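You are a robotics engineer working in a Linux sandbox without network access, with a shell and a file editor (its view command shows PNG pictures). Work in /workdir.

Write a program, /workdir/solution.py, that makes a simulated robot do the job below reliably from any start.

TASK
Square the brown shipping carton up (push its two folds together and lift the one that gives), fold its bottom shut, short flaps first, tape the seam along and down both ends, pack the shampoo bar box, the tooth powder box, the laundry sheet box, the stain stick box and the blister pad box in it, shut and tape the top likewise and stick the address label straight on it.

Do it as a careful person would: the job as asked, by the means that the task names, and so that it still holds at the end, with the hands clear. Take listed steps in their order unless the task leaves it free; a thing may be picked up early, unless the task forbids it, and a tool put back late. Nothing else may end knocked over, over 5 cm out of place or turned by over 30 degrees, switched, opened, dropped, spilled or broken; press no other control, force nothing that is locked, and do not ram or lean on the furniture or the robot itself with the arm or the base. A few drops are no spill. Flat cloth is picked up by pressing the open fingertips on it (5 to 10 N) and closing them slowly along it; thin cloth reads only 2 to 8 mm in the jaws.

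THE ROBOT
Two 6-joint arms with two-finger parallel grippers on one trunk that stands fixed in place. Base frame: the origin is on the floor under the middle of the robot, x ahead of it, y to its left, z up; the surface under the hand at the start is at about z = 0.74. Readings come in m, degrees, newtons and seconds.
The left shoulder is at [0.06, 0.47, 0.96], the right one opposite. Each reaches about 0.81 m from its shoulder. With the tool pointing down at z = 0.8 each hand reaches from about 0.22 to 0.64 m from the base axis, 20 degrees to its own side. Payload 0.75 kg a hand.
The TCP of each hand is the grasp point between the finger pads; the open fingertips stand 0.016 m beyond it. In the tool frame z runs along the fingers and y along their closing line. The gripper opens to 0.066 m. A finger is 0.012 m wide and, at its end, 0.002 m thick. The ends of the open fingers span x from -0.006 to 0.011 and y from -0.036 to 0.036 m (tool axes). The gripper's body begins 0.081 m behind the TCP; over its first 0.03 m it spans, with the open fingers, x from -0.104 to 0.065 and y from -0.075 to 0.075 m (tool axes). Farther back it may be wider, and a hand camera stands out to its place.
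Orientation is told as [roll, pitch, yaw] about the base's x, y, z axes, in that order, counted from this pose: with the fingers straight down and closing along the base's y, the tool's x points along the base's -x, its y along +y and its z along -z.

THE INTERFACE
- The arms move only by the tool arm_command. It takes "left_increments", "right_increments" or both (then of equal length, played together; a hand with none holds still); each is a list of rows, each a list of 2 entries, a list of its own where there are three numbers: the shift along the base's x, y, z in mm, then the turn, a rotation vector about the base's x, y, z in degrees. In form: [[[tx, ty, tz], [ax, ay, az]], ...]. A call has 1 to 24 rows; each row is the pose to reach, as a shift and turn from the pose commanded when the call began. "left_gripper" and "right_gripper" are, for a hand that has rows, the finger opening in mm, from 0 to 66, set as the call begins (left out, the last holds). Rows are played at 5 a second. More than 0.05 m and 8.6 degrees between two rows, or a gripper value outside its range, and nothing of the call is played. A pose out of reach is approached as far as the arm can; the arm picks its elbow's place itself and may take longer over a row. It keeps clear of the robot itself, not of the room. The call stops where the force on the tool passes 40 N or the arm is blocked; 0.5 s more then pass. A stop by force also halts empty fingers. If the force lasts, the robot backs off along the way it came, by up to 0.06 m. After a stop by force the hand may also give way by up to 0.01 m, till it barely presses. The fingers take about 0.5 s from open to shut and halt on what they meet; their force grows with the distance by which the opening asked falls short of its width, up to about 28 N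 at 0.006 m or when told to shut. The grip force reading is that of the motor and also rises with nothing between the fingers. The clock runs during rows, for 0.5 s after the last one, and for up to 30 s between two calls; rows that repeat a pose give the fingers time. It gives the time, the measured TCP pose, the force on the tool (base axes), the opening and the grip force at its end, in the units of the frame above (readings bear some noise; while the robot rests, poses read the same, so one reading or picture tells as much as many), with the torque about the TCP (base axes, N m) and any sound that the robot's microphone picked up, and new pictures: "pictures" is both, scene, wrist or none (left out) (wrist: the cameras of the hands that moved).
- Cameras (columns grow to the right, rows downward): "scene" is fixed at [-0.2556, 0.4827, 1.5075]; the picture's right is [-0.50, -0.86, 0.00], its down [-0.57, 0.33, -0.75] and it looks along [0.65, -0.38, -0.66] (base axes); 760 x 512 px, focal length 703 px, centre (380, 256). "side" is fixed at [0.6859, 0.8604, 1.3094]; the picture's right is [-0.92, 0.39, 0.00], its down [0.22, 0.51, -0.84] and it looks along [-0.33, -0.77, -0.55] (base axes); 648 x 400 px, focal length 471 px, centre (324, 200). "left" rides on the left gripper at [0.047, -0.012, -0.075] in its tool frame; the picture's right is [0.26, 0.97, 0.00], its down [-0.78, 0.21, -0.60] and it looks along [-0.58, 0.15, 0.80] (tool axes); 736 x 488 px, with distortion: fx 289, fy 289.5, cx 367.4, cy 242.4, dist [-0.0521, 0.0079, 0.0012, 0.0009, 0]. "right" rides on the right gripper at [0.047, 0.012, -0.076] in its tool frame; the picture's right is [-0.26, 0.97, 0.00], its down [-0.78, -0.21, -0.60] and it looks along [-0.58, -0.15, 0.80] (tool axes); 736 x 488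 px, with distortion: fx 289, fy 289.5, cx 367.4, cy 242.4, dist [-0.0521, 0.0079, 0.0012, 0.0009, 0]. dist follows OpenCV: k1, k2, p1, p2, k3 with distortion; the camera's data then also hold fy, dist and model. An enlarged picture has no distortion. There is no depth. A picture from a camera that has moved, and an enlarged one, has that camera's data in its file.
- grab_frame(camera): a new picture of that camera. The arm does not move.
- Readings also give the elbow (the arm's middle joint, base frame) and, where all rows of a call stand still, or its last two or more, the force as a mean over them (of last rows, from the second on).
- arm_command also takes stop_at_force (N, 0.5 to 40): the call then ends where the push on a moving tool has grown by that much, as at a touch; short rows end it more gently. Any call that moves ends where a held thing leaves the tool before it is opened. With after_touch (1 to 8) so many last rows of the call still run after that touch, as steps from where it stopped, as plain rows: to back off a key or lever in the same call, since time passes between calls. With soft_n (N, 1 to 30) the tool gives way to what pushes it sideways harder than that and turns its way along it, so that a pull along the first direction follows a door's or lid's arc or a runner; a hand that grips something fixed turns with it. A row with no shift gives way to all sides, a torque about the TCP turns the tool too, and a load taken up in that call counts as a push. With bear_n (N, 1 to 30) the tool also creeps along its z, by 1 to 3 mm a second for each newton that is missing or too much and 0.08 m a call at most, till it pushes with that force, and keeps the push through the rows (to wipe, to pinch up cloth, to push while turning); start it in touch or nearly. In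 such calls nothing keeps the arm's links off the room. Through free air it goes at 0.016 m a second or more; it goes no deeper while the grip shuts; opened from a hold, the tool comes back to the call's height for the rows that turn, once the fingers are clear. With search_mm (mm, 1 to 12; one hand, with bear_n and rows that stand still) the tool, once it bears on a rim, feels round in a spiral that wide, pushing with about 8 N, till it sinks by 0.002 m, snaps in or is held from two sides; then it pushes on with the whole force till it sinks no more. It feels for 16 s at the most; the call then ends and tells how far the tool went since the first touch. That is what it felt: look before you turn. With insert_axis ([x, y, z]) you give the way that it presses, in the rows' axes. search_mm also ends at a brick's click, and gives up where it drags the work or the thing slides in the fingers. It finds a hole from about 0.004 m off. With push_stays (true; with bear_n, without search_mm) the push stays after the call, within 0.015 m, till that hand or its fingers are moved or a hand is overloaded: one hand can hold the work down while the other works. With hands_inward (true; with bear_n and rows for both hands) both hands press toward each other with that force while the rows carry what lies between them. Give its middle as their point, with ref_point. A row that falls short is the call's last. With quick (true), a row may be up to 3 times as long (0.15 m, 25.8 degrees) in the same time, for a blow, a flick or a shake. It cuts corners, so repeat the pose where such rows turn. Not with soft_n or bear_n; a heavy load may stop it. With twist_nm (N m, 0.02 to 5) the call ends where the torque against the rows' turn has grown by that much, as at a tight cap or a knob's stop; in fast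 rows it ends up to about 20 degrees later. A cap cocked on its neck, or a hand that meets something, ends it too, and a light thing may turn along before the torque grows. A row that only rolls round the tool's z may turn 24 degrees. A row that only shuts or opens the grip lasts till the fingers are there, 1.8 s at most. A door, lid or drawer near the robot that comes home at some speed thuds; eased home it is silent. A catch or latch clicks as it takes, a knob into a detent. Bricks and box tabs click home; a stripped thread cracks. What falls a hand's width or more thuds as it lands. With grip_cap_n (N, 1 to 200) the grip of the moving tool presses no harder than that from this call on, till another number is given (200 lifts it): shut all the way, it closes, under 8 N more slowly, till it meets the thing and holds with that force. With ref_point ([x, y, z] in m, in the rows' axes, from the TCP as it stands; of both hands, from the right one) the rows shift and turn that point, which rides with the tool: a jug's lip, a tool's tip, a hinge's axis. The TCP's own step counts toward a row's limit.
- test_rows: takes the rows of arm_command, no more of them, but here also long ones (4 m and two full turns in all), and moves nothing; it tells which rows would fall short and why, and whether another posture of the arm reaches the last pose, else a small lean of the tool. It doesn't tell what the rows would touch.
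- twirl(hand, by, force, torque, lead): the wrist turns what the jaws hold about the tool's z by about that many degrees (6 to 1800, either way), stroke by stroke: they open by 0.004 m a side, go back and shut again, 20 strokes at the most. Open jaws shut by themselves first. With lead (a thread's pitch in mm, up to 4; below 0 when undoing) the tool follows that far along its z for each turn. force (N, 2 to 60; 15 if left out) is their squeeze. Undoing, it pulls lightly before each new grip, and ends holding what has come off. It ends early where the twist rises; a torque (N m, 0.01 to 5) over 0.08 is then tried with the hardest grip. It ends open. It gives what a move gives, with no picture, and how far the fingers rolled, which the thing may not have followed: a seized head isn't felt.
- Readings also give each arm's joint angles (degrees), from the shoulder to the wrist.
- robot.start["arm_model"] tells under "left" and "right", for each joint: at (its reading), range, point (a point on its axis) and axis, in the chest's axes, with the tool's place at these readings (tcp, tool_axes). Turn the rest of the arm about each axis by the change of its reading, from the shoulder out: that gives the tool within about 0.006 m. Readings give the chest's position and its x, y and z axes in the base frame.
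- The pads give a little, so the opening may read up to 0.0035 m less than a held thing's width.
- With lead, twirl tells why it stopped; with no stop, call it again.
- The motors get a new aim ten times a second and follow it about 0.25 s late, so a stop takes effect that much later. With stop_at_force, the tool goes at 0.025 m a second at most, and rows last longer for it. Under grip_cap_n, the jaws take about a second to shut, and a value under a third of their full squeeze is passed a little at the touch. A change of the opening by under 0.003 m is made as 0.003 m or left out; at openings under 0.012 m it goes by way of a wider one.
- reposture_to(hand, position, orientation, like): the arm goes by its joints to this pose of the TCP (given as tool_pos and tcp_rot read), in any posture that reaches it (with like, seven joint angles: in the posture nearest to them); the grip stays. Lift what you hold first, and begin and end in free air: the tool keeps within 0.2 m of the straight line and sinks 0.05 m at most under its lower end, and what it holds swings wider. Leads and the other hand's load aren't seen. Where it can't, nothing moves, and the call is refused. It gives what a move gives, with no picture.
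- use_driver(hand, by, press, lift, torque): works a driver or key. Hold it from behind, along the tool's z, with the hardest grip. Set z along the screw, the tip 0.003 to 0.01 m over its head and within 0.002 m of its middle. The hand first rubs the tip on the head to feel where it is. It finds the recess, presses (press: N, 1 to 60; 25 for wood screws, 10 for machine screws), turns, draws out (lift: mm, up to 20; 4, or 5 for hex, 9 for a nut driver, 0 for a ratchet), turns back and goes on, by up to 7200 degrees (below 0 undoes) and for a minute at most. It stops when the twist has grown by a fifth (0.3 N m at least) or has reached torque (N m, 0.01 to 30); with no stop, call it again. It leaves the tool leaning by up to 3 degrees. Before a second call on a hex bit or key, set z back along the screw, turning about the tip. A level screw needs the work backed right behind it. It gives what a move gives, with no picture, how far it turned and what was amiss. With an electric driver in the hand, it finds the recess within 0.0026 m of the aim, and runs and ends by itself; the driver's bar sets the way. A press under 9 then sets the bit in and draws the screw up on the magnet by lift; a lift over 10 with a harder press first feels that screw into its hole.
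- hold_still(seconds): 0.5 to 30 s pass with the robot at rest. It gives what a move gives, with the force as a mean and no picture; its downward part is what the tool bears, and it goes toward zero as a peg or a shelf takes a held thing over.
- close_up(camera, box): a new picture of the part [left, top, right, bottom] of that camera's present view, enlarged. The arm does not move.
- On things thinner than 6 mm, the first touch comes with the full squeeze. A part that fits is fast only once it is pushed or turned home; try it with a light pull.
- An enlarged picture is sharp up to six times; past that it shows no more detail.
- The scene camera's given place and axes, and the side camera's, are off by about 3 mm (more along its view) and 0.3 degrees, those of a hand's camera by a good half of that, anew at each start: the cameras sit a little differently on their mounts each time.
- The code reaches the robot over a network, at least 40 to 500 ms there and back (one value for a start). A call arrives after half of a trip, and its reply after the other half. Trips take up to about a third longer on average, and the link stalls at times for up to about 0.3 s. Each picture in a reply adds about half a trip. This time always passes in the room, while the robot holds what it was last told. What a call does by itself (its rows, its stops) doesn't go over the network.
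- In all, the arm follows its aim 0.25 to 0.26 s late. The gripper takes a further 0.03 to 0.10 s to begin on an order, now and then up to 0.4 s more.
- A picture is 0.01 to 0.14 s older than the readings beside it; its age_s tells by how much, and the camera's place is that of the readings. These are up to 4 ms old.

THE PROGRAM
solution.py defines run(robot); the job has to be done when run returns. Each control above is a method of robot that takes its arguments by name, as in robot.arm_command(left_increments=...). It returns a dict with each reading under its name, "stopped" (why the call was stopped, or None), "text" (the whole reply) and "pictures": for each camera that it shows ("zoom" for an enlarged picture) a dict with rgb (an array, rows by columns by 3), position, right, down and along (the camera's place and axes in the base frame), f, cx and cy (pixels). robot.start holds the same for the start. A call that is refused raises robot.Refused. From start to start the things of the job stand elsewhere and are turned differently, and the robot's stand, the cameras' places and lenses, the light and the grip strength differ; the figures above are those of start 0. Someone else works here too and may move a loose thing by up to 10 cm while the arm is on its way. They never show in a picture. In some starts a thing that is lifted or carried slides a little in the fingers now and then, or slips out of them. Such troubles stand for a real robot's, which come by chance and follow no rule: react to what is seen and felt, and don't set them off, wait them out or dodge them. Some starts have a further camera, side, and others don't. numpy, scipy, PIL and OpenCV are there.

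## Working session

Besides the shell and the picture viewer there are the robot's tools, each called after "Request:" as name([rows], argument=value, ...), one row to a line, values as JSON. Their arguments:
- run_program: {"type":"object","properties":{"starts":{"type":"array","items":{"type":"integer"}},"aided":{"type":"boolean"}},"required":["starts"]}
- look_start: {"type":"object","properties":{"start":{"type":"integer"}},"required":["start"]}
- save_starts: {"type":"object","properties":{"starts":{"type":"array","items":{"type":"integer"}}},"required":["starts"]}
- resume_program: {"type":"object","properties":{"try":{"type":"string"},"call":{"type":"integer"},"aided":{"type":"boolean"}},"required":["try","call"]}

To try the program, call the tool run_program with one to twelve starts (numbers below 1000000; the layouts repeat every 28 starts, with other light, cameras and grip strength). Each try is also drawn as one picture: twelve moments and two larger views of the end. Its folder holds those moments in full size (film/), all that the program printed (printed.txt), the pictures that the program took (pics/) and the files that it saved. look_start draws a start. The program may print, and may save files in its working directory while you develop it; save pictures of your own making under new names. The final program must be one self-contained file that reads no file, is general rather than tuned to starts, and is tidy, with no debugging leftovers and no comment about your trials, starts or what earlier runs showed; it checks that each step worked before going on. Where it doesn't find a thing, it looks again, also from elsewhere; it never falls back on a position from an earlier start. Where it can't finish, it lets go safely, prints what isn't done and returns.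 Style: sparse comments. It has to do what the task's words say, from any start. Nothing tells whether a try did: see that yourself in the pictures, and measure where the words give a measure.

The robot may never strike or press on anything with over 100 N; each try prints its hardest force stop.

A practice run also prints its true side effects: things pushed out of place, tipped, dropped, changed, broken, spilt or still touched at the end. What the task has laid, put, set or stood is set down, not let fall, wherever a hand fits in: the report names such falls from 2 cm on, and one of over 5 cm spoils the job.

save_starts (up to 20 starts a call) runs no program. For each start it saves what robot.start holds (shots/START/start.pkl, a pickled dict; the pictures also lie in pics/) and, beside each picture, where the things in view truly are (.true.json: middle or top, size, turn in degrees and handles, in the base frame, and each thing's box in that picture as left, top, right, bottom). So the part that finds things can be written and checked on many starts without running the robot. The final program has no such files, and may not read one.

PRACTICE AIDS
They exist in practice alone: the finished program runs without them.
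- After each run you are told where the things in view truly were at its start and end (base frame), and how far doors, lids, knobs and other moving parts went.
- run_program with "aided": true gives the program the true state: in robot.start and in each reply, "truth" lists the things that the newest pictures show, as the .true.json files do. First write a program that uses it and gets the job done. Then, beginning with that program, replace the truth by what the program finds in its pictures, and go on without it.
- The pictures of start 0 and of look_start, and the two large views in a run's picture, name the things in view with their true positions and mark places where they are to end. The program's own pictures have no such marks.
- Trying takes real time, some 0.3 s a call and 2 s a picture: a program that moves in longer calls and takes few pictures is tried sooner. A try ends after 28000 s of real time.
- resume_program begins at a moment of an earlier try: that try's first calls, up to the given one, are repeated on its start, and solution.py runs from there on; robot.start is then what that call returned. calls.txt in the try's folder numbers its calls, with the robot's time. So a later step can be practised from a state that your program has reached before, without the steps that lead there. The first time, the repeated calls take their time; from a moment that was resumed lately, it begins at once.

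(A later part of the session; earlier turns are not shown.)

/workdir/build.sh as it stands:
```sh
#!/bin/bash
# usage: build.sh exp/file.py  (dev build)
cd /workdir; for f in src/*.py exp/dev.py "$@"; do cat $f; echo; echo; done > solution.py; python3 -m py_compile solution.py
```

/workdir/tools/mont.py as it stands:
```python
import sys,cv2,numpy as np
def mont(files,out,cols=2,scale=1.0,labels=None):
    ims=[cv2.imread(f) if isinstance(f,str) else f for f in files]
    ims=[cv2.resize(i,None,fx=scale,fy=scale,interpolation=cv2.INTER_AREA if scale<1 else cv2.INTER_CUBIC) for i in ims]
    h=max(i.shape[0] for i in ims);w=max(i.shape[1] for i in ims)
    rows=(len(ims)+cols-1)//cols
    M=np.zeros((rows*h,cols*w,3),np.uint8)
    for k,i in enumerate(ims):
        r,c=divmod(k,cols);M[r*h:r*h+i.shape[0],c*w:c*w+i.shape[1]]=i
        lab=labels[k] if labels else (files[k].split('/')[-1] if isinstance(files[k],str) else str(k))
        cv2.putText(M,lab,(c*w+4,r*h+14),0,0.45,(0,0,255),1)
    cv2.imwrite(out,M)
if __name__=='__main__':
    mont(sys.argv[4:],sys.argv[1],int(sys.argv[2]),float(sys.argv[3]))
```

```bash
cd /workdir; cat src/m_turn.py src/n_pack.py src/o_job.py exp/dev.py
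```

```text
def round_corners(pose, corner, dip, out=0.0, up=0.0):
    """Each hand's jaws astride one of two opposite upright edges."""
    way = pose.R @ unit(np.sign(corner))
    return [tip_at(pose @ (side * corner) + side * (out - 0.011) * way + (HALF_LONG - 0.018 + up) * Z,
                   aim(toward(-50 * side, dip), -side * np.cross(Z, way))) for side in (1, -1)]


class Turning(Taping):
    def shove(self, turn=0.0):
        """Bring the carton to the work place, caught by two opposite edges, and turn it half round if `turn` is -180."""
        goal = self.place.yaw + turn
        for _ in range(6):
            start = self.carton.pose
            todo, shift = wrap(goal - start.yaw + 100) - 100, (self.place.p - start.p) * (1, 1, 0)
            if abs(todo) < 7 and norm(shift) < 0.025:
                self.carton = self.carton.but(pose=start.turned(Z, -turn), upper=np.roll(self.carton.upper, 2 * bool(turn)))
                return
            todo += np.clip(todo / 2, -5, 5)
            corners = grid((-1, 1), (-1, 1), [0]) * (LONG / 2 + CARD, SHORT / 2 + CARD, 0)
            bearings = np.array([heading(start.R @ c) for c in corners])
            turns = np.clip(bearings + todo, 35, 150) - bearings
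            k = np.argmin(np.abs(turns - todo) + 1e3 * (np.abs(bearings - 95) > 62) + 0.01 * np.abs(bearings - 90))
            pose = lambda s: start.turned(Z, s * turns[k]).moved(s * shift)
            reached = lambda dip: all(arm.ease(way) > 3 for arm, way in zip(self.arms.values(), zip(*[round_corners(pose(s), corners[k], dip, 0.012, 0.04) for s in (0, 1)])))
            dip = next(filter(reached, (77, 73, 69, 65)), 61)
            at = lambda s, **where: round_corners(pose(s), corners[k], dip, **where)
            self.touch_with((0.0025, 0, 0.016))
            self.swing(*at(0, out=0.012, up=0.05), grip=each(56))
            self.both([at(0, out=0.012), at(0)], speed=0.06)
            self.both([at(s) for s in np.linspace(0, 1, 9)[1:]], speed=0.08)
            self.both([at(1, out=0.012), at(1, out=0.012, up=0.05)], speed=0.1)
            self.see_carton(self.carton.but(pose=pose(0.95)))
        raise Trouble("the carton can't be turned")

    def roll_over(self, start, end, spot, dip):
        """Squeeze the carton's ends between the fingertips and roll it on by a quarter turn. They grip only when nearly square to the card."""
        def at(pose, out=0.0, up=0.0):
            return [(pose @ tip_at(vec(side * (LONG / 2 + CARD + out), 0.049, spot), hand(90 + 90 * side, dip, 180))).moved(up * Z) for side in (-1, 1)]

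        aloft = lambda s: self.carton.but(pose=start.blend(end, s)).resting().pose.moved(0.022 * Z)
        squeeze = lambda pose, force: {"left": force * pose.R[:, 0], "right": -force * pose.R[:, 0]}
        self.touch_with((0.0025, 0, 0.016))
        self.swing(*at(start, 0.025, 0.03), grip=each(42))
        self.move(*at(start, 0.015))
        self.settle(self.left, self.right)
        self.move(*at(start), speed=0.03)
        self.move(push=squeeze(start, 8))
        self.both([at(aloft(0))], speed=0.04)
        self.both([at(aloft(s)) for s in np.linspace(0, 1, 10)[1:]], speed=0.08, turn=30, push=squeeze(end, 8))
        self.both([at(end)], speed=0.03)
        self.move(push=each(0))
        self.both([at(end, 0.018), at(end, 0.025, 0.03)], speed=0.08)

    def lay_over(self):
        lying = self.carton.but(pose=self.place.moved(-0.03 * X).turned(-Y, 90)).resting()
        self.roll_over(self.carton.pose, lying.pose, 0.028, 6)
        self.see_carton(lying)

    def set_upright(self):
        self.place = level(max(0.38, self.edge.p[0] + 0.07), max(0.02, self.place.p[1]), TABLE, -90)
        upright = Carton(self.place, lower=SHUT).resting()
        self.roll_over(self.carton.pose, upright.pose.turned(-Y, 180), -0.058, -11)
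        self.see_carton(upright)
def stowed(carton, box, grip, end, roll):
    """Where the hand sets a box down in the carton: in a corner, leaning by `roll`, or across the others."""
    pose = Pose((0, 0, 0), rot(X, roll) if end else rot(Z, 22))
    body = pose @ grip @ BODY
    low, high = body.min(0), body.max(0)
    along = np.clip(end * (0.105 - box.size[0] / 2 - 0.005 * (end > 0)), -0.108 - low[0], 0.108 - high[0])
    floor = -0.045 if end else -0.01
    return carton.pose @ pose.moved((along, -(low[1] + high[1]) / 2, floor - Block(pose, box.size).corners()[:, 2].min())) @ grip


def by_label(turn, dip, back=0.0, up=0.0):
    """The hand at the label's near end, in the label's frame."""
    return tip_at(vec(-0.039 - back, 0, up), rot(Y, dip) @ turn)


class Packing(Turning):
    def stow(self, box, grip, jaws, end, roll):
        arm = self.left

        def entry():
            inside, (way, side, _) = stowed(self.carton, box, grip, end, roll), self.carton.pose.R.T
            mouth = inside.moved((0.865 - inside.p[2]) * Z - 0.003 * np.sign(roll) * side)
            overs = [mouth.moved(0.115 * Z).turned(side, -lean).moved(-0.0012 * lean * way * (end > 0)) for lean in range(0, 25, 4)]
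            return inside, mouth, next((p for p in overs if arm.chain.solve(p)[1] > 12), overs[-1])

        self.move(arm.drawn_in(arm.goal.moved((0.97 - arm.goal.p[2]) * Z)))
        self.swing(entry()[2])
        self.settle(arm, within=0.002)
        self.glance()
        inside, mouth, over = entry()
        self.move([over, mouth], speed=0.1)
        self.move(inside.moved(0.04 * Z), speed=0.06)
        self.set_down(arm, inside, min(jaws, box.size[1] + 0.013))
        self.move([inside.moved(0.04 * Z), mouth, over], speed=0.12)

    def pack(self, name):
        self.zones = [Block((0, 0, 0), (0.33, 0.33, 0.1)).at(self.place)]
        for _ in range(4):
            self.find_boxes()
            way = self.handy(name, self.boxes[name])
            if way:
                self.pick(self.left, name, *way)
                return self.stow(*way, *STOWAGE[name][2:])
            self.put_aside([name])
        raise Trouble(f"the {name} box can't be taken")

    def take_label(self, spot):
        """Pinch the label's free end and peel it off. Gives the hand's turn against the label."""
        arm, best = self.right, None
        self.see_label()
        way, blocks = self.label.R[:, 0], [b.at(self.gun) for b in GUN_HULL] + [self.carton.hull()]
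        for turn in [rot(Z, yaw) @ hand(0, 0, roll) for yaw in range(-40, 41, 10) for roll in (90, -90)]:
            grasp = self.label @ by_label(turn, 20)
            poses = [grasp, grasp.moved(-0.035 * way), grasp.moved(0.1 * Z - 0.035 * way), spot @ by_label(turn, 25, 0.07), spot @ by_label(turn, 20, 0, 0.1)]
            worth = min(arm.ease(poses), 15, *(1000 * arm.room(p, 0.03, blocks)[0] for p in poses[:2])) - 0.1 * abs(heading(turn[:, 2]))
            if not best or worth > best[0]:
                best = worth, turn, grasp
        _, turn, grasp = best
        arm.point = vec(0.0025, 0, 0.016)
        self.swing(right=grasp.moved(0.1 * Z - 0.035 * way), grip={"right": 30})
        self.move(right=grasp.moved(-0.035 * way))
        self.settle(arm, tries=2)
        self.move(right=grasp, speed=0.04)
        self.move(grip={"right": 0}, rest=4)
        self.move(right=[grasp.moved(0.015 * Z - 0.01 * way), grasp.moved(0.05 * Z - 0.03 * way)], speed=0.035)
        self.move(right=grasp.moved(0.12 * Z - 0.03 * way), speed=0.06)
        return turn

    def stick_label(self):
        """Lay the label beside the tape, far end first, and dab it down."""
        spot = self.carton.pose @ level(0, -0.04, TOP, 180)
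        turn = self.take_label(spot)
        at = lambda back, up, dip: spot @ by_label(turn, dip, back, up)
        dab = lambda u, up=0.0: spot @ tip_at(vec(-u, 0, up), hand(180, 47, 180), -0.0025)
        self.left.point = vec(-0.0025, 0, 0.016)
        self.swing(dab(-0.1, 0.07), at(-0.018, 0.1, 20), grip={"left": 50}, speed=0.12)
        self.settle(self.right)
        self.move(right=[at(-0.018, 0.052, 20), at(-0.012, 0.04, 21), at(-0.005, 0.025, 23), at(0, 0.008, 25)], speed=0.03)
        self.move([dab(-0.045, 0.03), dab(-0.045)], speed=0.06)
        self.move(push={"left": -5 * Z})
        self.move(right=at(0, 0.013, 25), grip={"right": 12}, rest=2)
        self.move(right=at(0.025, 0.013, 25), speed=0.02)
        self.move(right=[at(0.07, 0.03, 25), at(0.15, 0.1, 25)], speed=0.06)
        for u, jaws in ((-0.015, 50), (0.015, 50), (0.045, 50), (0.045, 0), (0.015, 0), (-0.015, 0), (-0.045, 0)):
            self.move(self.left.goal.moved(0.015 * Z), push={"left": 0})
            self.move(dab(u, 0.015), grip={"left": jaws})
            self.move(dab(u), push={"left": -6 * Z}, speed=0.04)
        self.move(self.left.goal.moved(0.08 * Z), push={"left": 0})
        self.see_carton()
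class Job(Packing):
    def __init__(self, robot):
        super().__init__(robot)
        self.gun_place = None

    def steps(self):
        def closing(side):
            return [(f"fold the {side}'s short flaps", self.fold_short), (f"bend the {side}'s long flaps in", self.break_long),
                    (f"shut the {side}", self.shut_long), (f"tape the {side}'s first half", self.tape_half),
                    ("turn the carton", partial(self.shove, -180)), (f"tape the {side}'s second half", self.tape_half)]

        return [("learn the arms", self.learn_arms), ("find the things", self.survey), ("make room", self.make_room),
                ("square the carton up", self.open_carton), ("stand it on end", self.stand), *closing("bottom"),
                ("lay the carton over", self.lay_over), ("set it upright", self.set_upright),
                *[(f"pack the {name} box", partial(self.pack, name)) for name in STOWAGE], *closing("top"), ("stick the label on", self.stick_label)]

    def back_off(self):
        """Take the hands away from whatever they touch."""
        self.move(push=each(0), may_stop=True)
        self.move(grip={name: 60 for name, arm in self.arms.items() if not arm.cargo}, rest=2, may_stop=True, grip_cap_n=200)
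        self.move(*[[arm.goal.moved(-0.03 * arm.goal.R[:, 2] + 0.01 * Z), arm.goal.moved(-0.05 * arm.goal.R[:, 2] + 0.1 * Z)]
                    for arm in self.arms.values()], speed=0.08, may_stop=True)
        for arm in self.arms.values():
            arm.resume()

    def attempt(self, step):
        """Gives None once the step has worked, else what went wrong last."""
        for _ in range(3):
            try:
                step()
                return None
            except (Trouble, self.robot.Refused) as trouble:
                why = str(trouble)
                self.back_off()
        return why

    def work(self):
        steps = self.steps()
        for k, (_, step) in enumerate(steps):
            why = self.attempt(step)
            if why:
                print(f"Gave up: {why}. Not done:", "; ".join(what for what, _ in steps[k:]))
                return


def run(robot):
    Job(robot).work()
import json, pickle, time, sys, base64, copy, traceback
from scipy.optimize import least_squares
T0 = time.time()
LOG = open('log.txt', 'w')
HELP, UNTIL, STATES = True, None, {}
def log(*a):
    print(*a, file=LOG, flush=True)
np.set_printoptions(precision=4, suppress=True, linewidth=200)
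def r1(v, k=1): return np.round(np.array(v) * k, 1).tolist()
def r0(v, k=1): return np.round(np.array(v) * k).astype(int).tolist()
def caller():
    f = sys._getframe(2)
    while f.f_code.co_name in ('move', 'both', 'swing', 'settle', 'feel', 'unwind', 'carry_gun', '<lambda>', 'watch'): f = f.f_back
    return '%s:%d' % (f.f_code.co_name, f.f_lineno - f.f_code.co_firstlineno)
class Spy:
    def __init__(s, robot): s.r = robot; s.start = robot.start; s.Refused = robot.Refused; s.n = 0; s.truth = {}; s.age = {}; s.last = robot.start; s.note(robot.start)
    def note(s, r):
        for t in r.get('truth') or []:
            k = t['name'].replace('brown shipping carton', 'C').strip(); s.truth[k] = t; s.age[k] = s.n
        if 'left_tool_pos' in r: s.last = r
    def __getattr__(s, name):
        def f(**k):
            r = getattr(s.r, name)(**k); s.n += 1; s.note(r)
            return r
        return f
class Dev(Job):
    def __init__(s, robot):
        spy = Spy(robot)
        if STATES:
            spy.start = dict(robot.start, pictures={c: spy.grab_frame(camera=c)['pictures'][c] for c in ('scene', 'side')})
        super().__init__(spy); s.truth = s.robot.truth; s.states = {}; s.err = vec(0, 0, 0); s.cases = []; s.k0 = 0
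        for name in ('find_flat', 'find_carton', 'find_box', 'find_gun', 'find_label', 'calibrate'): globals()[name] = s.checked(name, globals()[name])
        if STATES: s.thaw(STATES[min(STATES, key=lambda k: norm(s.fixed['scene'].pose.p - k))])
    def freeze(s):
        arms = {h: {k: v for k, v in vars(a).items() if k not in ('chain', 'told', 'q', 'width', 'force')} for h, a in s.arms.items()}
        own = {k: v for k, v in vars(s).items() if k not in ('robot', 'arms', 'left', 'right', 'fixed', 'states', 'cases', 'truth', 'bare')}
        def plain(v):
            if isinstance(v, (Pose, Block, Carton)): return (type(v).__name__, plain(vars(v)))
            if isinstance(v, np.ndarray): return ('arr', v.tolist())
            if isinstance(v, dict): return {k: plain(x) for k, x in v.items()}
            if isinstance(v, (list, tuple)): return [plain(x) for x in v]
            return v.item() if isinstance(v, np.generic) else v
        bare = base64.b64encode(np.packbits(s.bare)).decode() if hasattr(s, 'bare') else None
        return plain(dict(arms=arms, own=own, n=s.robot.n, truth=s.truth, bare=bare, cam=s.fixed['scene'].pose.p))
    def thaw(s, state):
        def back(v):
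            if isinstance(v, tuple):
                if v[0] == 'arr': return np.array(v[1])
                o = object.__new__(globals()[v[0]]); vars(o).update(back(v[1])); return o
            if isinstance(v, dict): return {k: back(x) for k, x in v.items()}
            return [back(x) for x in v] if isinstance(v, list) else v
        state = back(state)
        for h, a in s.arms.items(): vars(a).update(state['arms'][h])
        vars(s).update(state['own']); s.robot.n += state['n']
        if state['bare']: s.bare = np.unpackbits(np.frombuffer(base64.b64decode(state['bare']), np.uint8))[:len(Plan.XS) * len(Plan.YS)].reshape(len(Plan.XS), -1) > 0
        for k, v in state['truth'].items(): s.truth.setdefault(k, v); s.robot.age.setdefault(k, 0)
    def steps(s):
        all = super().steps()
        def wrapped(k, what, step):
            def f():
                s.k0 = k; s.states[s.robot.n] = s.freeze()
                log('==== [%d] %d %s t=%.0f' % (s.robot.n, k, what, s.robot.last['t'])); s.done()
                try: step()
                except (Trouble, s.robot.Refused) as e:
                    log('!!!! [%d] %s: %s' % (s.robot.n, what, str(e)[:200])); raise
            return f
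        return [(what, wrapped(k, what, step)) for k, (what, step) in enumerate(all)][s.k0:UNTIL]
    def show(s, tag='', hands=HANDS):
        r = s.robot.last
        out = '[%d] %s %s' % (s.robot.n, tag, r.get('stopped') or '')
        for h in hands:
            a = s.arms[h]; p = a.pose
            out += ' | %s %s d=%s r=%s F=%s w=%.1f q=%s' % (h[0], r0(p.p, 1000), r1(-a.lag, 1000), r1(rotvec(p.R @ a.goal.R.T)), r0(r[h + '_ft_force']), a.width * 1000, r0(a.q))
        out += ' # ' + s.state()
        if s.right.cargo == 'gun': out += s.t_roller()
        extra = [l for l in r['text'].split('\n') if l and not l.startswith(('left_', 'right_', 'chest', 't:', 'stop', 'truth')) and 'joints allow' not in l]
        if extra: out += ' || ' + ' | '.join(extra)[:200]
        log(out.replace(', ', ' '))
    def move(s, left=None, right=None, **k):
        try: return super().move(left, right, **k)
        finally: s.show(caller(), [h for h, p in zip(HANDS, (left, right)) if p is not None or h in (k.get('grip') or {}) or h in (k.get('push') or {})])
    def picture(s, *a, **k):
        v = super().picture(*a, **k); v.n = s.robot.n
        return v
    def state(s):
        T = s.truth; end = 'top' if s.k0 > 12 else 'bottom'
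        out = 'f=' + '/'.join('%.0f' % T['C %s %s flap' % (k, end)]['now'] if 'C %s %s flap' % (k, end) in T else '?' for k in ('front', 'right', 'back', 'left'))
        if 'C left wall' in T: out += ' c=%.0f' % T['C left wall']['now']
        if 'C' in T: t = T['C']; out += ' C=%s/%d/%d' % (r0(t['centre'], 1000), t['yaw'], t.get('tilt', 0))
        return out
    def true_flat(s):
        th = s.truth
        if 'C' in th and s.robot.age['C'] >= s.robot.n - 6 or 'C left wall' not in th: t = th['C']; F = level(*t['centre'][:2], 0.74, t['yaw'])
        else: t = th['C left wall']; R = rot(Z, heading(t['axis']) + 90); F = Pose(vec(*t['centre'][:2], 0.74) + 0.035 * R[:, 0], R)
        return F @ Pose((0.085, 0, 0))
    def true_carton(s, guess):
        T = {k: t for k, t in s.truth.items() if s.robot.age[k] > s.robot.n - 4}; names = ['front', 'right', 'back', 'left']
        th = next((t['now'] if 'back' not in k else 180 - t['now'] for k, t in T.items() if k.endswith('wall')), s.truth['C left wall']['now'])
        best = None
        for S in (np.eye(3), rot(Z, 180), rot(X, 180), rot(Y, 180)):
            def make(x): return Carton(Pose(guess.pose.p + x[:3], from_rotvec(x[3:]) @ guess.pose.R @ S), th)
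            def res(x):
                c, out = make(x), []
                for k, n in enumerate(names):
                    t = T.get('C' if k == 0 else 'C %s wall' % n)
                    if t: out += list(c.hinge(k) @ vec(0, CARD / 2, -(HALF_SHORT if k % 2 else HALF_LONG)) - t['centre'])
                    for end, w in ((1, 'bottom'), (-1, 'top')):
                        t = T.get('C %s %s flap' % (n, w))
                        if t: out += list(c.hinge(k, end) @ Pose((0, CARD / 2, 0), rot(X, t['now'])) @ vec(0, 0, FLAP / 2) - t['centre'])
                return np.r_[out, x[3:] * 1e-4]
            f = least_squares(res, np.zeros(6), x_scale=[.001] * 3 + [1] * 3, max_nfev=8)
            if best is None or f.cost < best[0].cost: best = f, make(f.x), S
        f, c, S = best
        ang = {e: [s.truth.get('C %s %s flap' % (n, w), {'now': 0})['now'] for n in names] for e, w in ((1, 'bottom'), (-1, 'top'))}
        order = [(0, -1, 0), (1, 0, 0), (0, 1, 0), (-1, 0, 0)]
        perm = [order.index(tuple(np.rint(S @ o).astype(int))) for o in order]; e = int(round(S[2, 2]))
        return Carton(Pose(c.pose.p, c.pose.R @ S), th if e > 0 else 180 - th, np.array(ang[e])[perm], np.array(ang[-e])[perm])
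    def checked(s, name, f):
        def g(views, *a, **k):
            t0 = time.process_time(); got = f(views, *a, **k); dt = time.process_time() - t0
            want, what, T = None, name, s.truth
            if not T: log('  see', name, 'none' if not got else ''); s.keep(name, views, a, k, None); return got
            if name == 'calibrate':
                F = s.true_flat(); s.err = (got[0].p - F.p)
                log('  cal', r1(s.err, 1000), r1(got[0].yaw - F.yaw), 'share %.2f' % got[3], [r1(o) for o in got[1].values()]); s.keep(name, views, (None, a[1]), k, F)
                return got
            if name == 'find_flat': want = s.true_flat()
            if name == 'find_carton': want = s.true_carton(a[0])
            if name == 'find_gun' and 'red tape gun' in T: t = T['red tape gun']; want = level(*t['centre'], t['yaw'])
            if name == 'find_label' and 'address label' in T: t = T['address label']; want = level(*t['centre'], t['yaw'] + 90)
            if name == 'find_box':
                what = k.get('name') or a[0]; t = T.get(what + ' box'); near = a[1] if len(a) > 1 else None
                if t: want = Block(level(*t['centre'], t['yaw'] + (180 if near and abs(wrap(t['yaw'] - near.pose.yaw)) > 90 else 0)), BOXES[what][1])
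            s.keep(name, views, a[:2], k, want)
            if want is None: log('  see', what, 'no truth', bool(got)); return got
            want = copy.copy(want); P = lambda o: getattr(o, 'pose', o)
            if isinstance(want, Pose): want = want.moved(s.err)
            else: want.pose = want.pose.moved(s.err)
            out = '  see %s %s/%.0f ' % (what, r0(P(want).p, 1000), P(want).yaw); bad = not got
            if got:
                d, turn = P(got).p - P(want).p, wrap(P(got).yaw - P(want).yaw, 180 if name == 'find_box' else 360)
                out += 'err %s/%.1f' % (r1(d, 1000), turn); bad = norm(d) > 0.015 or abs(turn) > 8
                if name == 'find_carton': out += ' corner %.0f(%.0f) flaps %s(%s)' % (got.corner, want.corner, r0(got.upper), r0(want.upper))
            log(out, 'BAD' if got and bad else 'NONE' if bad else '', '%.1fs' % dt)
            return want if bad and HELP and (name != 'find_carton' or norm(rotvec(want.pose.R.T @ a[0].pose.R) * (abs(a[0].pose.R[2]) < 0.5)) < 15) else got
        return g
    def keep(s, name, views, a, k, want):
        def plain(v):
            if isinstance(v, (Pose, Block, Carton)): return (type(v).__name__, {k: plain(x) for k, x in vars(v).items()})
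            return [plain(x) for x in v] if isinstance(v, (list, tuple)) else v
        meta = [{k: plain(x) for k, x in vars(v).items() if k in ('n', 'name', 'pose', 'slack', 'table', 'hidden', 'q', 'mount')} for v in views]
        s.cases.append(dict(f=name, step=s.k0, views=meta, a=plain(a), k=k, want=plain(want), err=s.err, truth=dict(s.truth)))
    def done(s):
        pickle.dump(s.states, open('states.pkl', 'wb')); pickle.dump(s.cases, open('cases.pkl', 'wb'))
    def t_roller(s):
        g = s.truth.get('red tape gun')
        if not g or s.robot.age['red tape gun'] < s.robot.n or not s.carton: return ''
        P = s.right.pose; c = P.inv() @ (np.array(g['centre']) + s.err); a = P.R.T @ unit(np.array(g['centre']) - g['handles'][0])
        dip, side = np.degrees(np.arctan2(-a[0], a[2])), np.degrees(np.arcsin(a[1])) - 9.9
        L = s.carton.pose.inv() @ P @ Pose(c, aim(toward(0, dip), Y).T @ rot(Z, side))
        return ' held=%s/%.0f/%.0f roller=%s' % (r0(c, 1000), dip, side, r0(L @ ROLLER - TOP * Z, 1000))
def run(robot):
    d = Dev(robot)
    try: d.work()
    except Exception: log(traceback.format_exc()); print('CRASH')
    finally: d.states[d.robot.n] = d.freeze(); d.done(); log('end', d.robot.n, d.robot.last['t'], time.time() - T0)
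```

```bash
cd /workdir; cat tools/lg.sh tools/zm.sh tools/ckpt.py; ./build.sh
```

```text
#!/bin/bash
# lg.sh run start tail [width] [sed-extra]
cd /workdir; r=$(printf "runs/%03d_start%d" $1 $2); echo $r; tail -5 $r/printed.txt; grep -v '] picture' $r/log.txt | sed -e 's/stopped in row \([0-9]* (.\).*measured one/STOP \1/' -e 's/ r=\[[^]]*\]//g' -e 's/ w=[0-9.]* q=\[[^]]*\]//g' -e 's/ rt=[0-9]*//' -e 's/  */ /g' -e "${5:-s/xxx//}" | tail -${3:-30} | cut -c1-${4:-220}
#!/bin/bash
# zm.sh run start [cols] [scale] [glob]
cd /workdir; rm -f view/m.png; r=$(printf "runs/%03d_start%d" $1 $2); python tools/mont.py view/m.png ${3:-3} ${4:-0.6} $r/pics/${5:-*zoom}.png
"""ckpt.py RUN START CALL [...] -> exp/state.py"""
import sys,pickle,glob
a=list(map(int,sys.argv[1:])); out={}
for r,s,c in zip(a[::3],a[1::3],a[2::3]):
    d=glob.glob('/workdir/runs/%03d_start%d*'%(r,s))[0]
    st=pickle.load(open(d+'/states.pkl','rb'))
    k=max(n for n in st if n<=c); x=st[k]; x['n']=c; out[s]=x; print(d,k)
open('/workdir/exp/state.py','w').write('STATES = %r\n'%out)
```

Request:
run_program(starts=[9,0,4], aided=true)

```text
start 9: the program ran to its end; ended at 327 s after 209 calls; force stops 1, the hardest at 43 N; side effects: wj carton back bottom is still touched; wj carton front bottom is still touched; wj gun is still touched; picture: runs/061_start9/film.png
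truly, at the start (base frame, m): brown shipping carton middle [0.447, 0.091, 0.742], turned -94.0 degrees; shampoo bar box middle [0.374, 0.376, 0.757], turned -178.0 degrees; brown shipping carton inside top [0.402, 0.095, 0.828], turned -94.0 degrees; tooth powder box middle [0.51, 0.356, 0.758], turned -23.0 degrees; laundry sheet box middle [0.598, 0.466, 0.755], turned 5.0 degrees; stain stick box middle [0.545, 0.561, 0.756], turned -170.0 degrees; blister pad box middle [0.732, 0.308, 0.753], turned -6.0 degrees; address label middle [0.538, -0.456, 0.815], turned -97.0 degrees; brown shipping carton back bottom flap middle [0.34, -0.071, 0.752], turned to 0.0 degrees (shut 90.0, open 0.0); brown shipping carton right bottom flap middle [0.341, -0.106, 0.745], turned to -0.0 degrees (shut 90.0, open 0.0); brown shipping carton front bottom flap middle [0.353, 0.098, 0.742], turned to 0.0 degrees (shut 90.0, open 0.0); brown shipping carton back wall middle [0.434, -0.078, 0.752], turned to 178.0 degrees (shut 90.0, open 0.0); brown shipping carton left bottom flap middle [0.36, 0.133, 0.749], turned to 0.0 degrees (shut 90.0, open 0.0); brown shipping carton left wall middle [0.449, 0.126, 0.749], turned to 2.0 degrees (shut 90.0, open 0.0); brown shipping carton back top flap middle [0.527, -0.085, 0.752], turned to 0.0 degrees (shut 90.0, open 0.0); brown shipping carton front top flap middle [0.54, 0.084, 0.742], turned to 0.0 degrees (shut 90.0, open 0.0)
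truly, at the end (base frame, m): brown shipping carton middle [0.316, -0.002, 0.877], turned -87.0 degrees; shampoo bar box middle [0.374, 0.376, 0.757], turned -178.0 degrees; brown shipping carton inside top [0.402, 0.003, 0.921], turned -87.0 degrees; tooth powder box middle [0.51, 0.356, 0.758], turned -23.0 degrees; laundry sheet box middle [0.598, 0.466, 0.755], turned 5.0 degrees; stain stick box middle [0.545, 0.561, 0.756], turned -170.0 degrees; blister pad box middle [0.443, 0.487, 0.753], turned -49.0 degrees; address label middle [0.538, -0.456, 0.815], turned -97.0 degrees; brown shipping carton left bottom flap middle [0.398, 0.082, 0.923], turned to 90.0 degrees (shut 90.0, open 0.0); brown shipping carton left wall middle [0.396, 0.125, 0.876], turned to 90.0 degrees (shut 90.0, open 0.0); red tape gun middle [0.552, -0.25, 1.016], turned -146.0 degrees; brown shipping carton back bottom flap middle [0.446, 0.006, 0.927], turned to 90.3 degrees (shut 90.0, open 0.0); brown shipping carton front bottom flap middle [0.359, 0.001, 0.927], turned to 90.3 degrees (shut 90.0, open 0.0); brown shipping carton back wall middle [0.489, 0.008, 0.877], turned to 90.0 degrees (shut 90.0, open 0.0); brown shipping carton left top flap middle [0.396, 0.124, 0.786], turned to -0.0 degrees (shut 90.0, open 0.0); brown shipping carton right bottom flap middle [0.407, -0.075, 0.924], turned to 90.0 degrees (shut 90.0, open 0.0)
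truly, parts that move: brown shipping carton back bottom flap turns from 90 (shut) to 0 (open) degrees: 0 at the start, -8.9 to 90.3 on the way, 90.3 at the end; brown shipping carton right bottom flap turns from 90 (shut) to 0 (open) degrees: -0 at the start, -0 to 104.3 on the way, 90 at the end; brown shipping carton front bottom flap turns from 90 (shut) to 0 (open) degrees: 0 at the start, -4.6 to 90.3 on the way, 90.3 at the end; brown shipping carton back wall turns from 90 (shut) to 0 (open) degrees: 178 at the start, 45 to 178 on the way, 90 at the end; brown shipping carton left bottom flap turns from 90 (shut) to 0 (open) degrees: 0 at the start, 0 to 104 on the way, 90 at the end; brown shipping carton left wall turns from 90 (shut) to 0 (open) degrees: 2 at the start, 2 to 135 on the way, 90 at the end; brown shipping carton back top flap turns from 90 (shut) to 0 (open) degrees: 0 at the start, -0.9 to 1.3 on the way, -0.9 at the end; brown shipping carton front top flap turns from 90 (shut) to 0 (open) degrees: 0 at the start, 0 to 0.9 on the way, 0.9 at the end
CRASH

start 0: the program ran to its end; ended at 550 s after 371 calls; force stops 2, the hardest at 46 N; side effects: none; picture: runs/061_start0/film.png
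truly, at the start (base frame, m): brown shipping carton middle [0.451, 0.082, 0.742], turned -99.0 degrees; shampoo bar box middle [0.273, 0.3, 0.757], turned -28.0 degrees; brown shipping carton inside top [0.407, 0.089, 0.828], turned -99.0 degrees; tooth powder box middle [0.384, 0.282, 0.758], turned -41.0 degrees; laundry sheet box middle [0.294, 0.47, 0.755], turned -89.0 degrees; stain stick box middle [0.493, 0.265, 0.756], turned -157.0 degrees; blister pad box middle [0.45, 0.438, 0.753], turned -33.0 degrees; address label middle [0.521, -0.453, 0.815], turned -78.0 degrees; brown shipping carton back bottom flap middle [0.333, -0.072, 0.752], turned to 0.0 degrees (shut 90.0, open 0.0); brown shipping carton back wall middle [0.426, -0.086, 0.752], turned to 178.0 degrees (shut 90.0, open 0.0); brown shipping carton right bottom flap middle [0.332, -0.107, 0.745], turned to -0.0 degrees (shut 90.0, open 0.0); brown shipping carton front bottom flap middle [0.359, 0.096, 0.742], turned to 0.0 degrees (shut 90.0, open 0.0); brown shipping carton back top flap middle [0.519, -0.1, 0.752], turned to 0.0 degrees (shut 90.0, open 0.0); brown shipping carton left bottom flap middle [0.368, 0.13, 0.749], turned to 0.0 degrees (shut 90.0, open 0.0); brown shipping carton left wall middle [0.457, 0.117, 0.749], turned to 2.0 degrees (shut 90.0, open 0.0); brown shipping carton front top flap middle [0.544, 0.068, 0.742], turned to 0.0 degrees (shut 90.0, open 0.0)
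truly, at the end (base frame, m): brown shipping carton middle [0.341, -0.002, 0.873], turned 107.0 degrees; shampoo bar box middle [0.454, 0.586, 0.757], turned 16.0 degrees; brown shipping carton inside top [0.391, 0.014, 0.791], turned 107.0 degrees; tooth powder box middle [0.555, 0.511, 0.758], turned 4.0 degrees; laundry sheet box middle [0.294, 0.47, 0.755], turned -89.0 degrees; stain stick box middle [0.493, 0.265, 0.756], turned -157.0 degrees; blister pad box middle [0.45, 0.438, 0.753], turned -33.0 degrees; address label middle [0.521, -0.453, 0.815], turned -78.0 degrees; brown shipping carton left top flap middle [0.491, -0.081, 0.907], turned to 1.4 degrees (shut 90.0, open 0.0); brown shipping carton right top flap middle [0.42, 0.15, 0.907], turned to 1.4 degrees (shut 90.0, open 0.0); brown shipping carton left wall middle [0.448, -0.095, 0.829], turned to 89.2 degrees (shut 90.0, open 0.0); brown shipping carton front top flap middle [0.387, 0.012, 0.954], turned to 0.6 degrees (shut 90.0, open 0.0); brown shipping carton right wall middle [0.377, 0.138, 0.829], turned to 89.2 degrees (shut 90.0, open 0.0); brown shipping carton left bottom flap middle [0.411, -0.061, 0.788], turned to 88.0 degrees (shut 90.0, open 0.0); brown shipping carton back top flap middle [0.528, 0.058, 0.867], turned to 1.3 degrees (shut 90.0, open 0.0); brown shipping carton right bottom flap middle [0.366, 0.09, 0.788], turned to 88.4 degrees (shut 90.0, open 0.0)
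truly, parts that move: brown shipping carton back bottom flap turns from 90 (shut) to 0 (open) degrees: 0 at the start, -8 to 90.3 on the way, 51.1 at the end; brown shipping carton back wall turns from 90 (shut) to 0 (open) degrees: 178 at the start, 45 to 178 on the way, 90.8 at the end; brown shipping carton right bottom flap turns from 90 (shut) to 0 (open) degrees: -0 at the start, -0 to 104.9 on the way, 88.4 at the end; brown shipping carton front bottom flap turns from 90 (shut) to 0 (open) degrees: 0 at the start, -3.7 to 90.3 on the way, 66.5 at the end; brown shipping carton back top flap turns from 90 (shut) to 0 (open) degrees: 0 at the start, -1.2 to 2.9 on the way, 1.3 at the end; brown shipping carton left bottom flap turns from 90 (shut) to 0 (open) degrees: 0 at the start, 0 to 106.1 on the way, 88 at the end; brown shipping carton left wall turns from 90 (shut) to 0 (open) degrees: 2 at the start, 2 to 135 on the way, 89.2 at the end; brown shipping carton front top flap turns from 90 (shut) to 0 (open) degrees: 0 at the start, -0.1 to 1.2 on the way, 0.6 at the end
Gave up: the arms were stopped: stopped in row 14 (left hand): the force on the tool passed its limit at 46 N (the readings are from after the stop); the commanded pose is now the measured one. Not done: set it upright; pack the shampoo bar box; pack the tooth powder box; pack the blister pad box; pack the stain stick box; pack the laundry sheet box; fold the top's short flaps; bend the top's long flaps in; shut the top; tape the top's first half; turn the carton; tape the top's second half; stick the label on

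start 4: the program ran to its end; ended at 429 s after 221 calls; force stops 0; side effects: wj carton back bottom is still touched; wj carton front bottom is still touched; picture: runs/061_start4/film.png
truly, at the start (base frame, m): brown shipping carton middle [0.453, 0.055, 0.742], turned -90.0 degrees; shampoo bar box middle [0.347, 0.211, 0.757], turned -172.0 degrees; brown shipping carton inside top [0.408, 0.055, 0.828], turned -90.0 degrees; tooth powder box middle [0.343, 0.333, 0.758], turned 2.0 degrees; laundry sheet box middle [0.433, 0.348, 0.755], turned -107.0 degrees; stain stick box middle [0.536, 0.237, 0.756], turned 175.0 degrees; blister pad box middle [0.659, 0.205, 0.753], turned -173.0 degrees; address label middle [0.563, -0.48, 0.815], turned -90.0 degrees; brown shipping carton back bottom flap middle [0.359, -0.115, 0.752], turned to 0.0 degrees (shut 90.0, open 0.0); brown shipping carton front bottom flap middle [0.359, 0.055, 0.742], turned to 0.0 degrees (shut 90.0, open 0.0); brown shipping carton back wall middle [0.453, -0.115, 0.752], turned to 178.0 degrees (shut 90.0, open 0.0); brown shipping carton left bottom flap middle [0.363, 0.09, 0.749], turned to 0.0 degrees (shut 90.0, open 0.0); brown shipping carton left wall middle [0.453, 0.09, 0.749], turned to 2.0 degrees (shut 90.0, open 0.0); brown shipping carton back top flap middle [0.547, -0.115, 0.752], turned to 0.0 degrees (shut 90.0, open 0.0); brown shipping carton front top flap middle [0.547, 0.055, 0.742], turned to 0.0 degrees (shut 90.0, open 0.0); brown shipping carton left top flap middle [0.543, 0.09, 0.749], turned to 0.0 degrees (shut 90.0, open 0.0)
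truly, at the end (base frame, m): brown shipping carton middle [0.289, -0.006, 0.877], turned -86.0 degrees; shampoo bar box middle [0.477, 0.561, 0.757], turned -168.0 degrees; brown shipping carton inside top [0.376, -0.001, 0.922], turned -86.0 degrees; tooth powder box middle [0.343, 0.333, 0.758], turned 2.0 degrees; laundry sheet box middle [0.433, 0.348, 0.755], turned -107.0 degrees; stain stick box middle [0.536, 0.237, 0.756], turned 175.0 degrees; blister pad box middle [0.537, 0.444, 0.753], turned 152.0 degrees; address label middle [0.563, -0.48, 0.815], turned -90.0 degrees; brown shipping carton left bottom flap middle [0.371, 0.078, 0.923], turned to 90.0 degrees (shut 90.0, open 0.0); brown shipping carton left wall middle [0.368, 0.121, 0.876], turned to 90.0 degrees (shut 90.0, open 0.0); brown shipping carton back bottom flap middle [0.419, 0.002, 0.927], turned to 90.3 degrees (shut 90.0, open 0.0); brown shipping carton front bottom flap middle [0.332, -0.003, 0.927], turned to 90.3 degrees (shut 90.0, open 0.0); brown shipping carton back wall middle [0.463, 0.005, 0.877], turned to 90.0 degrees (shut 90.0, open 0.0); brown shipping carton left top flap middle [0.368, 0.12, 0.786], turned to -0.0 degrees (shut 90.0, open 0.0); brown shipping carton right bottom flap middle [0.381, -0.079, 0.924], turned to 90.0 degrees (shut 90.0, open 0.0); brown shipping carton front top flap middle [0.292, -0.007, 0.783], turned to 3.6 degrees (shut 90.0, open 0.0)
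truly, parts that move: brown shipping carton back bottom flap turns from 90 (shut) to 0 (open) degrees: 0 at the start, -9.1 to 90.3 on the way, 90.3 at the end; brown shipping carton front bottom flap turns from 90 (shut) to 0 (open) degrees: 0 at the start, -3.4 to 90.3 on the way, 90.3 at the end; brown shipping carton back wall turns from 90 (shut) to 0 (open) degrees: 178 at the start, 45 to 178 on the way, 90 at the end; brown shipping carton left bottom flap turns from 90 (shut) to 0 (open) degrees: 0 at the start, 0 to 105.7 on the way, 90 at the end; brown shipping carton left wall turns from 90 (shut) to 0 (open) degrees: 2 at the start, 2 to 135 on the way, 90 at the end; brown shipping carton back top flap turns from 90 (shut) to 0 (open) degrees: 0 at the start, -1.8 to 1.3 on the way, -1.8 at the end; brown shipping carton front top flap turns from 90 (shut) to 0 (open) degrees: 0 at the start, 0 to 3.6 on the way, 3.6 at the end; brown shipping carton left top flap turns from 90 (shut) to 0 (open) degrees: 0 at the start, 0 to 0 on the way, -0 at the end
CRASH
```

```bash
cd /workdir; for s in 9 0 4; do echo "--- $s"; grep -E '^(====|!!!!|  see|  cal|end|Trace|  File|[A-Z][a-zA-Z]*Error)' runs/061_start$s/log.txt | cut -c1-190 | grep -v 'see .* err .*\]/[-0-9.]*  0' | head -70; done
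```

```text
--- 9
==== [0] 0 learn the arms t=0
  cal [-4.4, -2.2, 0.0] -0.4 share 0.61 [[-0.7, -0.9, 0.4, 3.3, -0.3, 0.8], [1.4, -0.6, 0.3, -4.6, 0.4, -1.4]]
==== [16] 1 find the things t=16
==== [25] 2 make room t=26
==== [38] 3 square the carton up t=52
  see find_carton [403, -30, 825]/-89 err [0.2, -0.5, 0.2]/-0.0 corner 72(72) flaps [0, 0, 2, 1]([0, 0, 0, 0])  0.6s
==== [84] 4 stand it on end t=113
  see find_carton [402, -5, 876]/-90 err [1.4, -0.3, 0.8]/-0.5 corner 73(73) flaps [1, 3, 4, 2]([0, 0, 1, 0])  0.2s
==== [97] 5 fold the bottom's short flaps t=138
  see find_carton [404, -2, 876]/-91 err [0.2, -1.1, 0.7]/-0.2 corner 88(88) flaps [-1, 57, 0, 56]([-1, 55, -1, 55])  0.6s
==== [108] 6 bend the bottom's long flaps in t=162
  see find_carton [403, -3, 876]/-89 err [0.8, -0.7, 0.7]/-0.2 corner 90(90) flaps [29, 76, 30, 75]([29, 85, 29, 85])  0.2s
==== [124] 7 shut the bottom t=191
  see find_carton [399, 1, 876]/-87 err [1.4, -1.6, 0.8]/-0.2 corner 91(90) flaps [92, 90, 92, 90]([90, 90, 90, 90])  0.4s
==== [135] 8 tape the bottom's first half t=209
!!!! [203] tape the bottom's first half: the arms were stopped: stopped in row 5 (right hand): the force on the tool passed its limit at 43 N (the readings are from after the stop); the comm
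==== [206] 8 tape the bottom's first half t=321
Traceback (most recent call last):
  File "solution.py", line 1897, in run
  File "solution.py", line 1724, in work
  File "solution.py", line 1714, in attempt
  File "solution.py", line 1796, in f
  File "solution.py", line 1522, in tape_half
  File "solution.py", line 1443, in take_gun
  File "solution.py", line 1001, in see_gun
AttributeError: 'NoneType' object has no attribute 'p'
end 209 326.9 1072.2082290649414
--- 0
==== [0] 0 learn the arms t=0
  cal [-4.7, -6.5, 0.0] -0.2 share 0.61 [[0.5, -0.4, -0.2, 1.6, -1.4, 2.8], [0.2, -0.4, 0.2, -2.2, 2.1, -1.0]]
==== [16] 1 find the things t=15
==== [25] 2 make room t=24
==== [51] 3 square the carton up t=70
  see find_carton [372, -66, 825]/-89 err [-1.6, 0.5, -0.5]/-0.5 corner 71(72) flaps [1, 0, 0, -1]([0, 0, 0, 0])  0.2s
==== [96] 4 stand it on end t=128
  see find_carton [368, -6, 876]/-90 err [-0.7, 0.9, 0.8]/-0.5 corner 72(73) flaps [1, 1, 2, 0]([0, 0, 0, 0])  0.2s
==== [109] 5 fold the bottom's short flaps t=152
  see find_carton [368, -7, 876]/-91 err [-0.8, 1.1, 0.7]/-0.7 corner 87(88) flaps [-1, 55, -1, 57]([-2, 54, -1, 55])  0.5s
==== [120] 6 bend the bottom's long flaps in t=175
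  see find_carton [367, -7, 876]/-89 err [-0.8, 1.8, 0.7]/-0.4 corner 90(90) flaps [28, 75, 29, 75]([28, 85, 28, 85])  0.2s
==== [136] 7 shut the bottom t=201
  see find_carton [359, -1, 876]/-85 err [-0.2, 0.0, 0.8]/-0.6 corner 91(91) flaps [91, 90, 91, 90]([90, 90, 90, 90])  0.5s
==== [147] 8 tape the bottom's first half t=219
  see find_carton [363, -2, 876]/-85 err [-0.8, 2.1, 0.6]/-0.8 corner 90(90) flaps [92, 90, 93, 90]([52, 88, 52, 88])  0.5s
==== [223] 9 turn the carton t=328
  see find_carton [366, -2, 876]/-173  NONE 0.5s
  see find_carton [366, -1, 876]/95 err [-1.1, 1.3, 0.8]/-0.6 corner 90(90) flaps [52, 87, 52, 87]([52, 87, 52, 87])  0.2s
==== [241] 10 tape the bottom's second half t=360
  see find_carton [365, 0, 876]/-85 err [-1.2, 1.6, 0.8]/-0.6 corner 89(90) flaps [53, 87, 52, 87]([52, 88, 52, 88])  0.1s
==== [319] 11 lay the carton over t=476
  see find_carton [336, -1, 829]/-88 err [-0.9, 1.1, -0.0]/-0.6 corner 90(90) flaps [52, 87, 52, 87]([51, 87, 51, 87])  0.2s
==== [334] 12 set it upright t=496
  see find_carton [385, 19, 830]/-89  NONE 0.5s
  see find_carton [385, 19, 830]/-89  NONE 0.5s
  see find_carton [385, 19, 830]/-89  NONE 0.5s
!!!! [359] set it upright: the carton is not to be seen where it should be
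==== [362] 12 set it upright t=530
!!!! [364] set it upright: the arms were stopped: stopped in row 5 (left hand): the force on the tool passed its limit at 42 N (the readings are from after the stop); the commanded pose is n
==== [367] 12 set it upright t=542
!!!! [368] set it upright: the arms were stopped: stopped in row 14 (left hand): the force on the tool passed its limit at 46 N (the readings are from after the stop); the commanded pose is 
end 371 549.6 1797.907541513443
--- 4
==== [0] 0 learn the arms t=0
  cal [-8.1, -0.0, 0.0] -0.1 share 0.58 [[0.6, -0.3, 0.1, -0.6, 0.9, -2.7], [0.4, -0.7, 0.4, -0.3, 0.8, 3.8]]
==== [16] 1 find the things t=22
==== [25] 2 make room t=36
==== [52] 3 square the carton up t=94
  see find_carton [375, -59, 825]/-89 err [0.6, 0.4, -0.1]/-0.0 corner 74(75) flaps [1, 0, 0, 0]([0, 0, 0, 0])  0.6s
==== [97] 4 stand it on end t=169
  see find_carton [371, -4, 876]/-90 err [1.5, 1.0, 0.8]/0.0 corner 73(74) flaps [0, 0, 1, -1]([0, 0, 0, 0])  0.2s
==== [110] 5 fold the bottom's short flaps t=199
  see find_carton [371, -5, 876]/-90 err [1.4, 0.9, 0.8]/0.0 corner 87(88) flaps [-1, 56, -1, 58]([-1, 56, -1, 56])  0.5s
==== [121] 6 bend the bottom's long flaps in t=228
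  see find_carton [372, -4, 876]/-89 err [0.9, 1.7, 0.6]/0.0 corner 89(90) flaps [29, 77, 29, 75]([28, 85, 29, 85])  0.2s
==== [137] 7 shut the bottom t=262
  see find_carton [368, 1, 876]/-86 err [1.0, -1.0, 0.8]/0.1 corner 90(90) flaps [91, 90, 91, 90]([90, 90, 90, 90])  0.5s
==== [148] 8 tape the bottom's first half t=285
!!!! [215] tape the bottom's first half: the arms were stopped: stopped in row 1 (right hand): the held thing left the tool; the commanded pose is now the measured one
==== [218] 8 tape the bottom's first half t=422
Traceback (most recent call last):
  File "solution.py", line 1897, in run
  File "solution.py", line 1724, in work
  File "solution.py", line 1714, in attempt
  File "solution.py", line 1796, in f
  File "solution.py", line 1522, in tape_half
  File "solution.py", line 1443, in take_gun
  File "solution.py", line 1001, in see_gun
AttributeError: 'NoneType' object has no attribute 'p'
end 221 428.6 1305.764100074768
```

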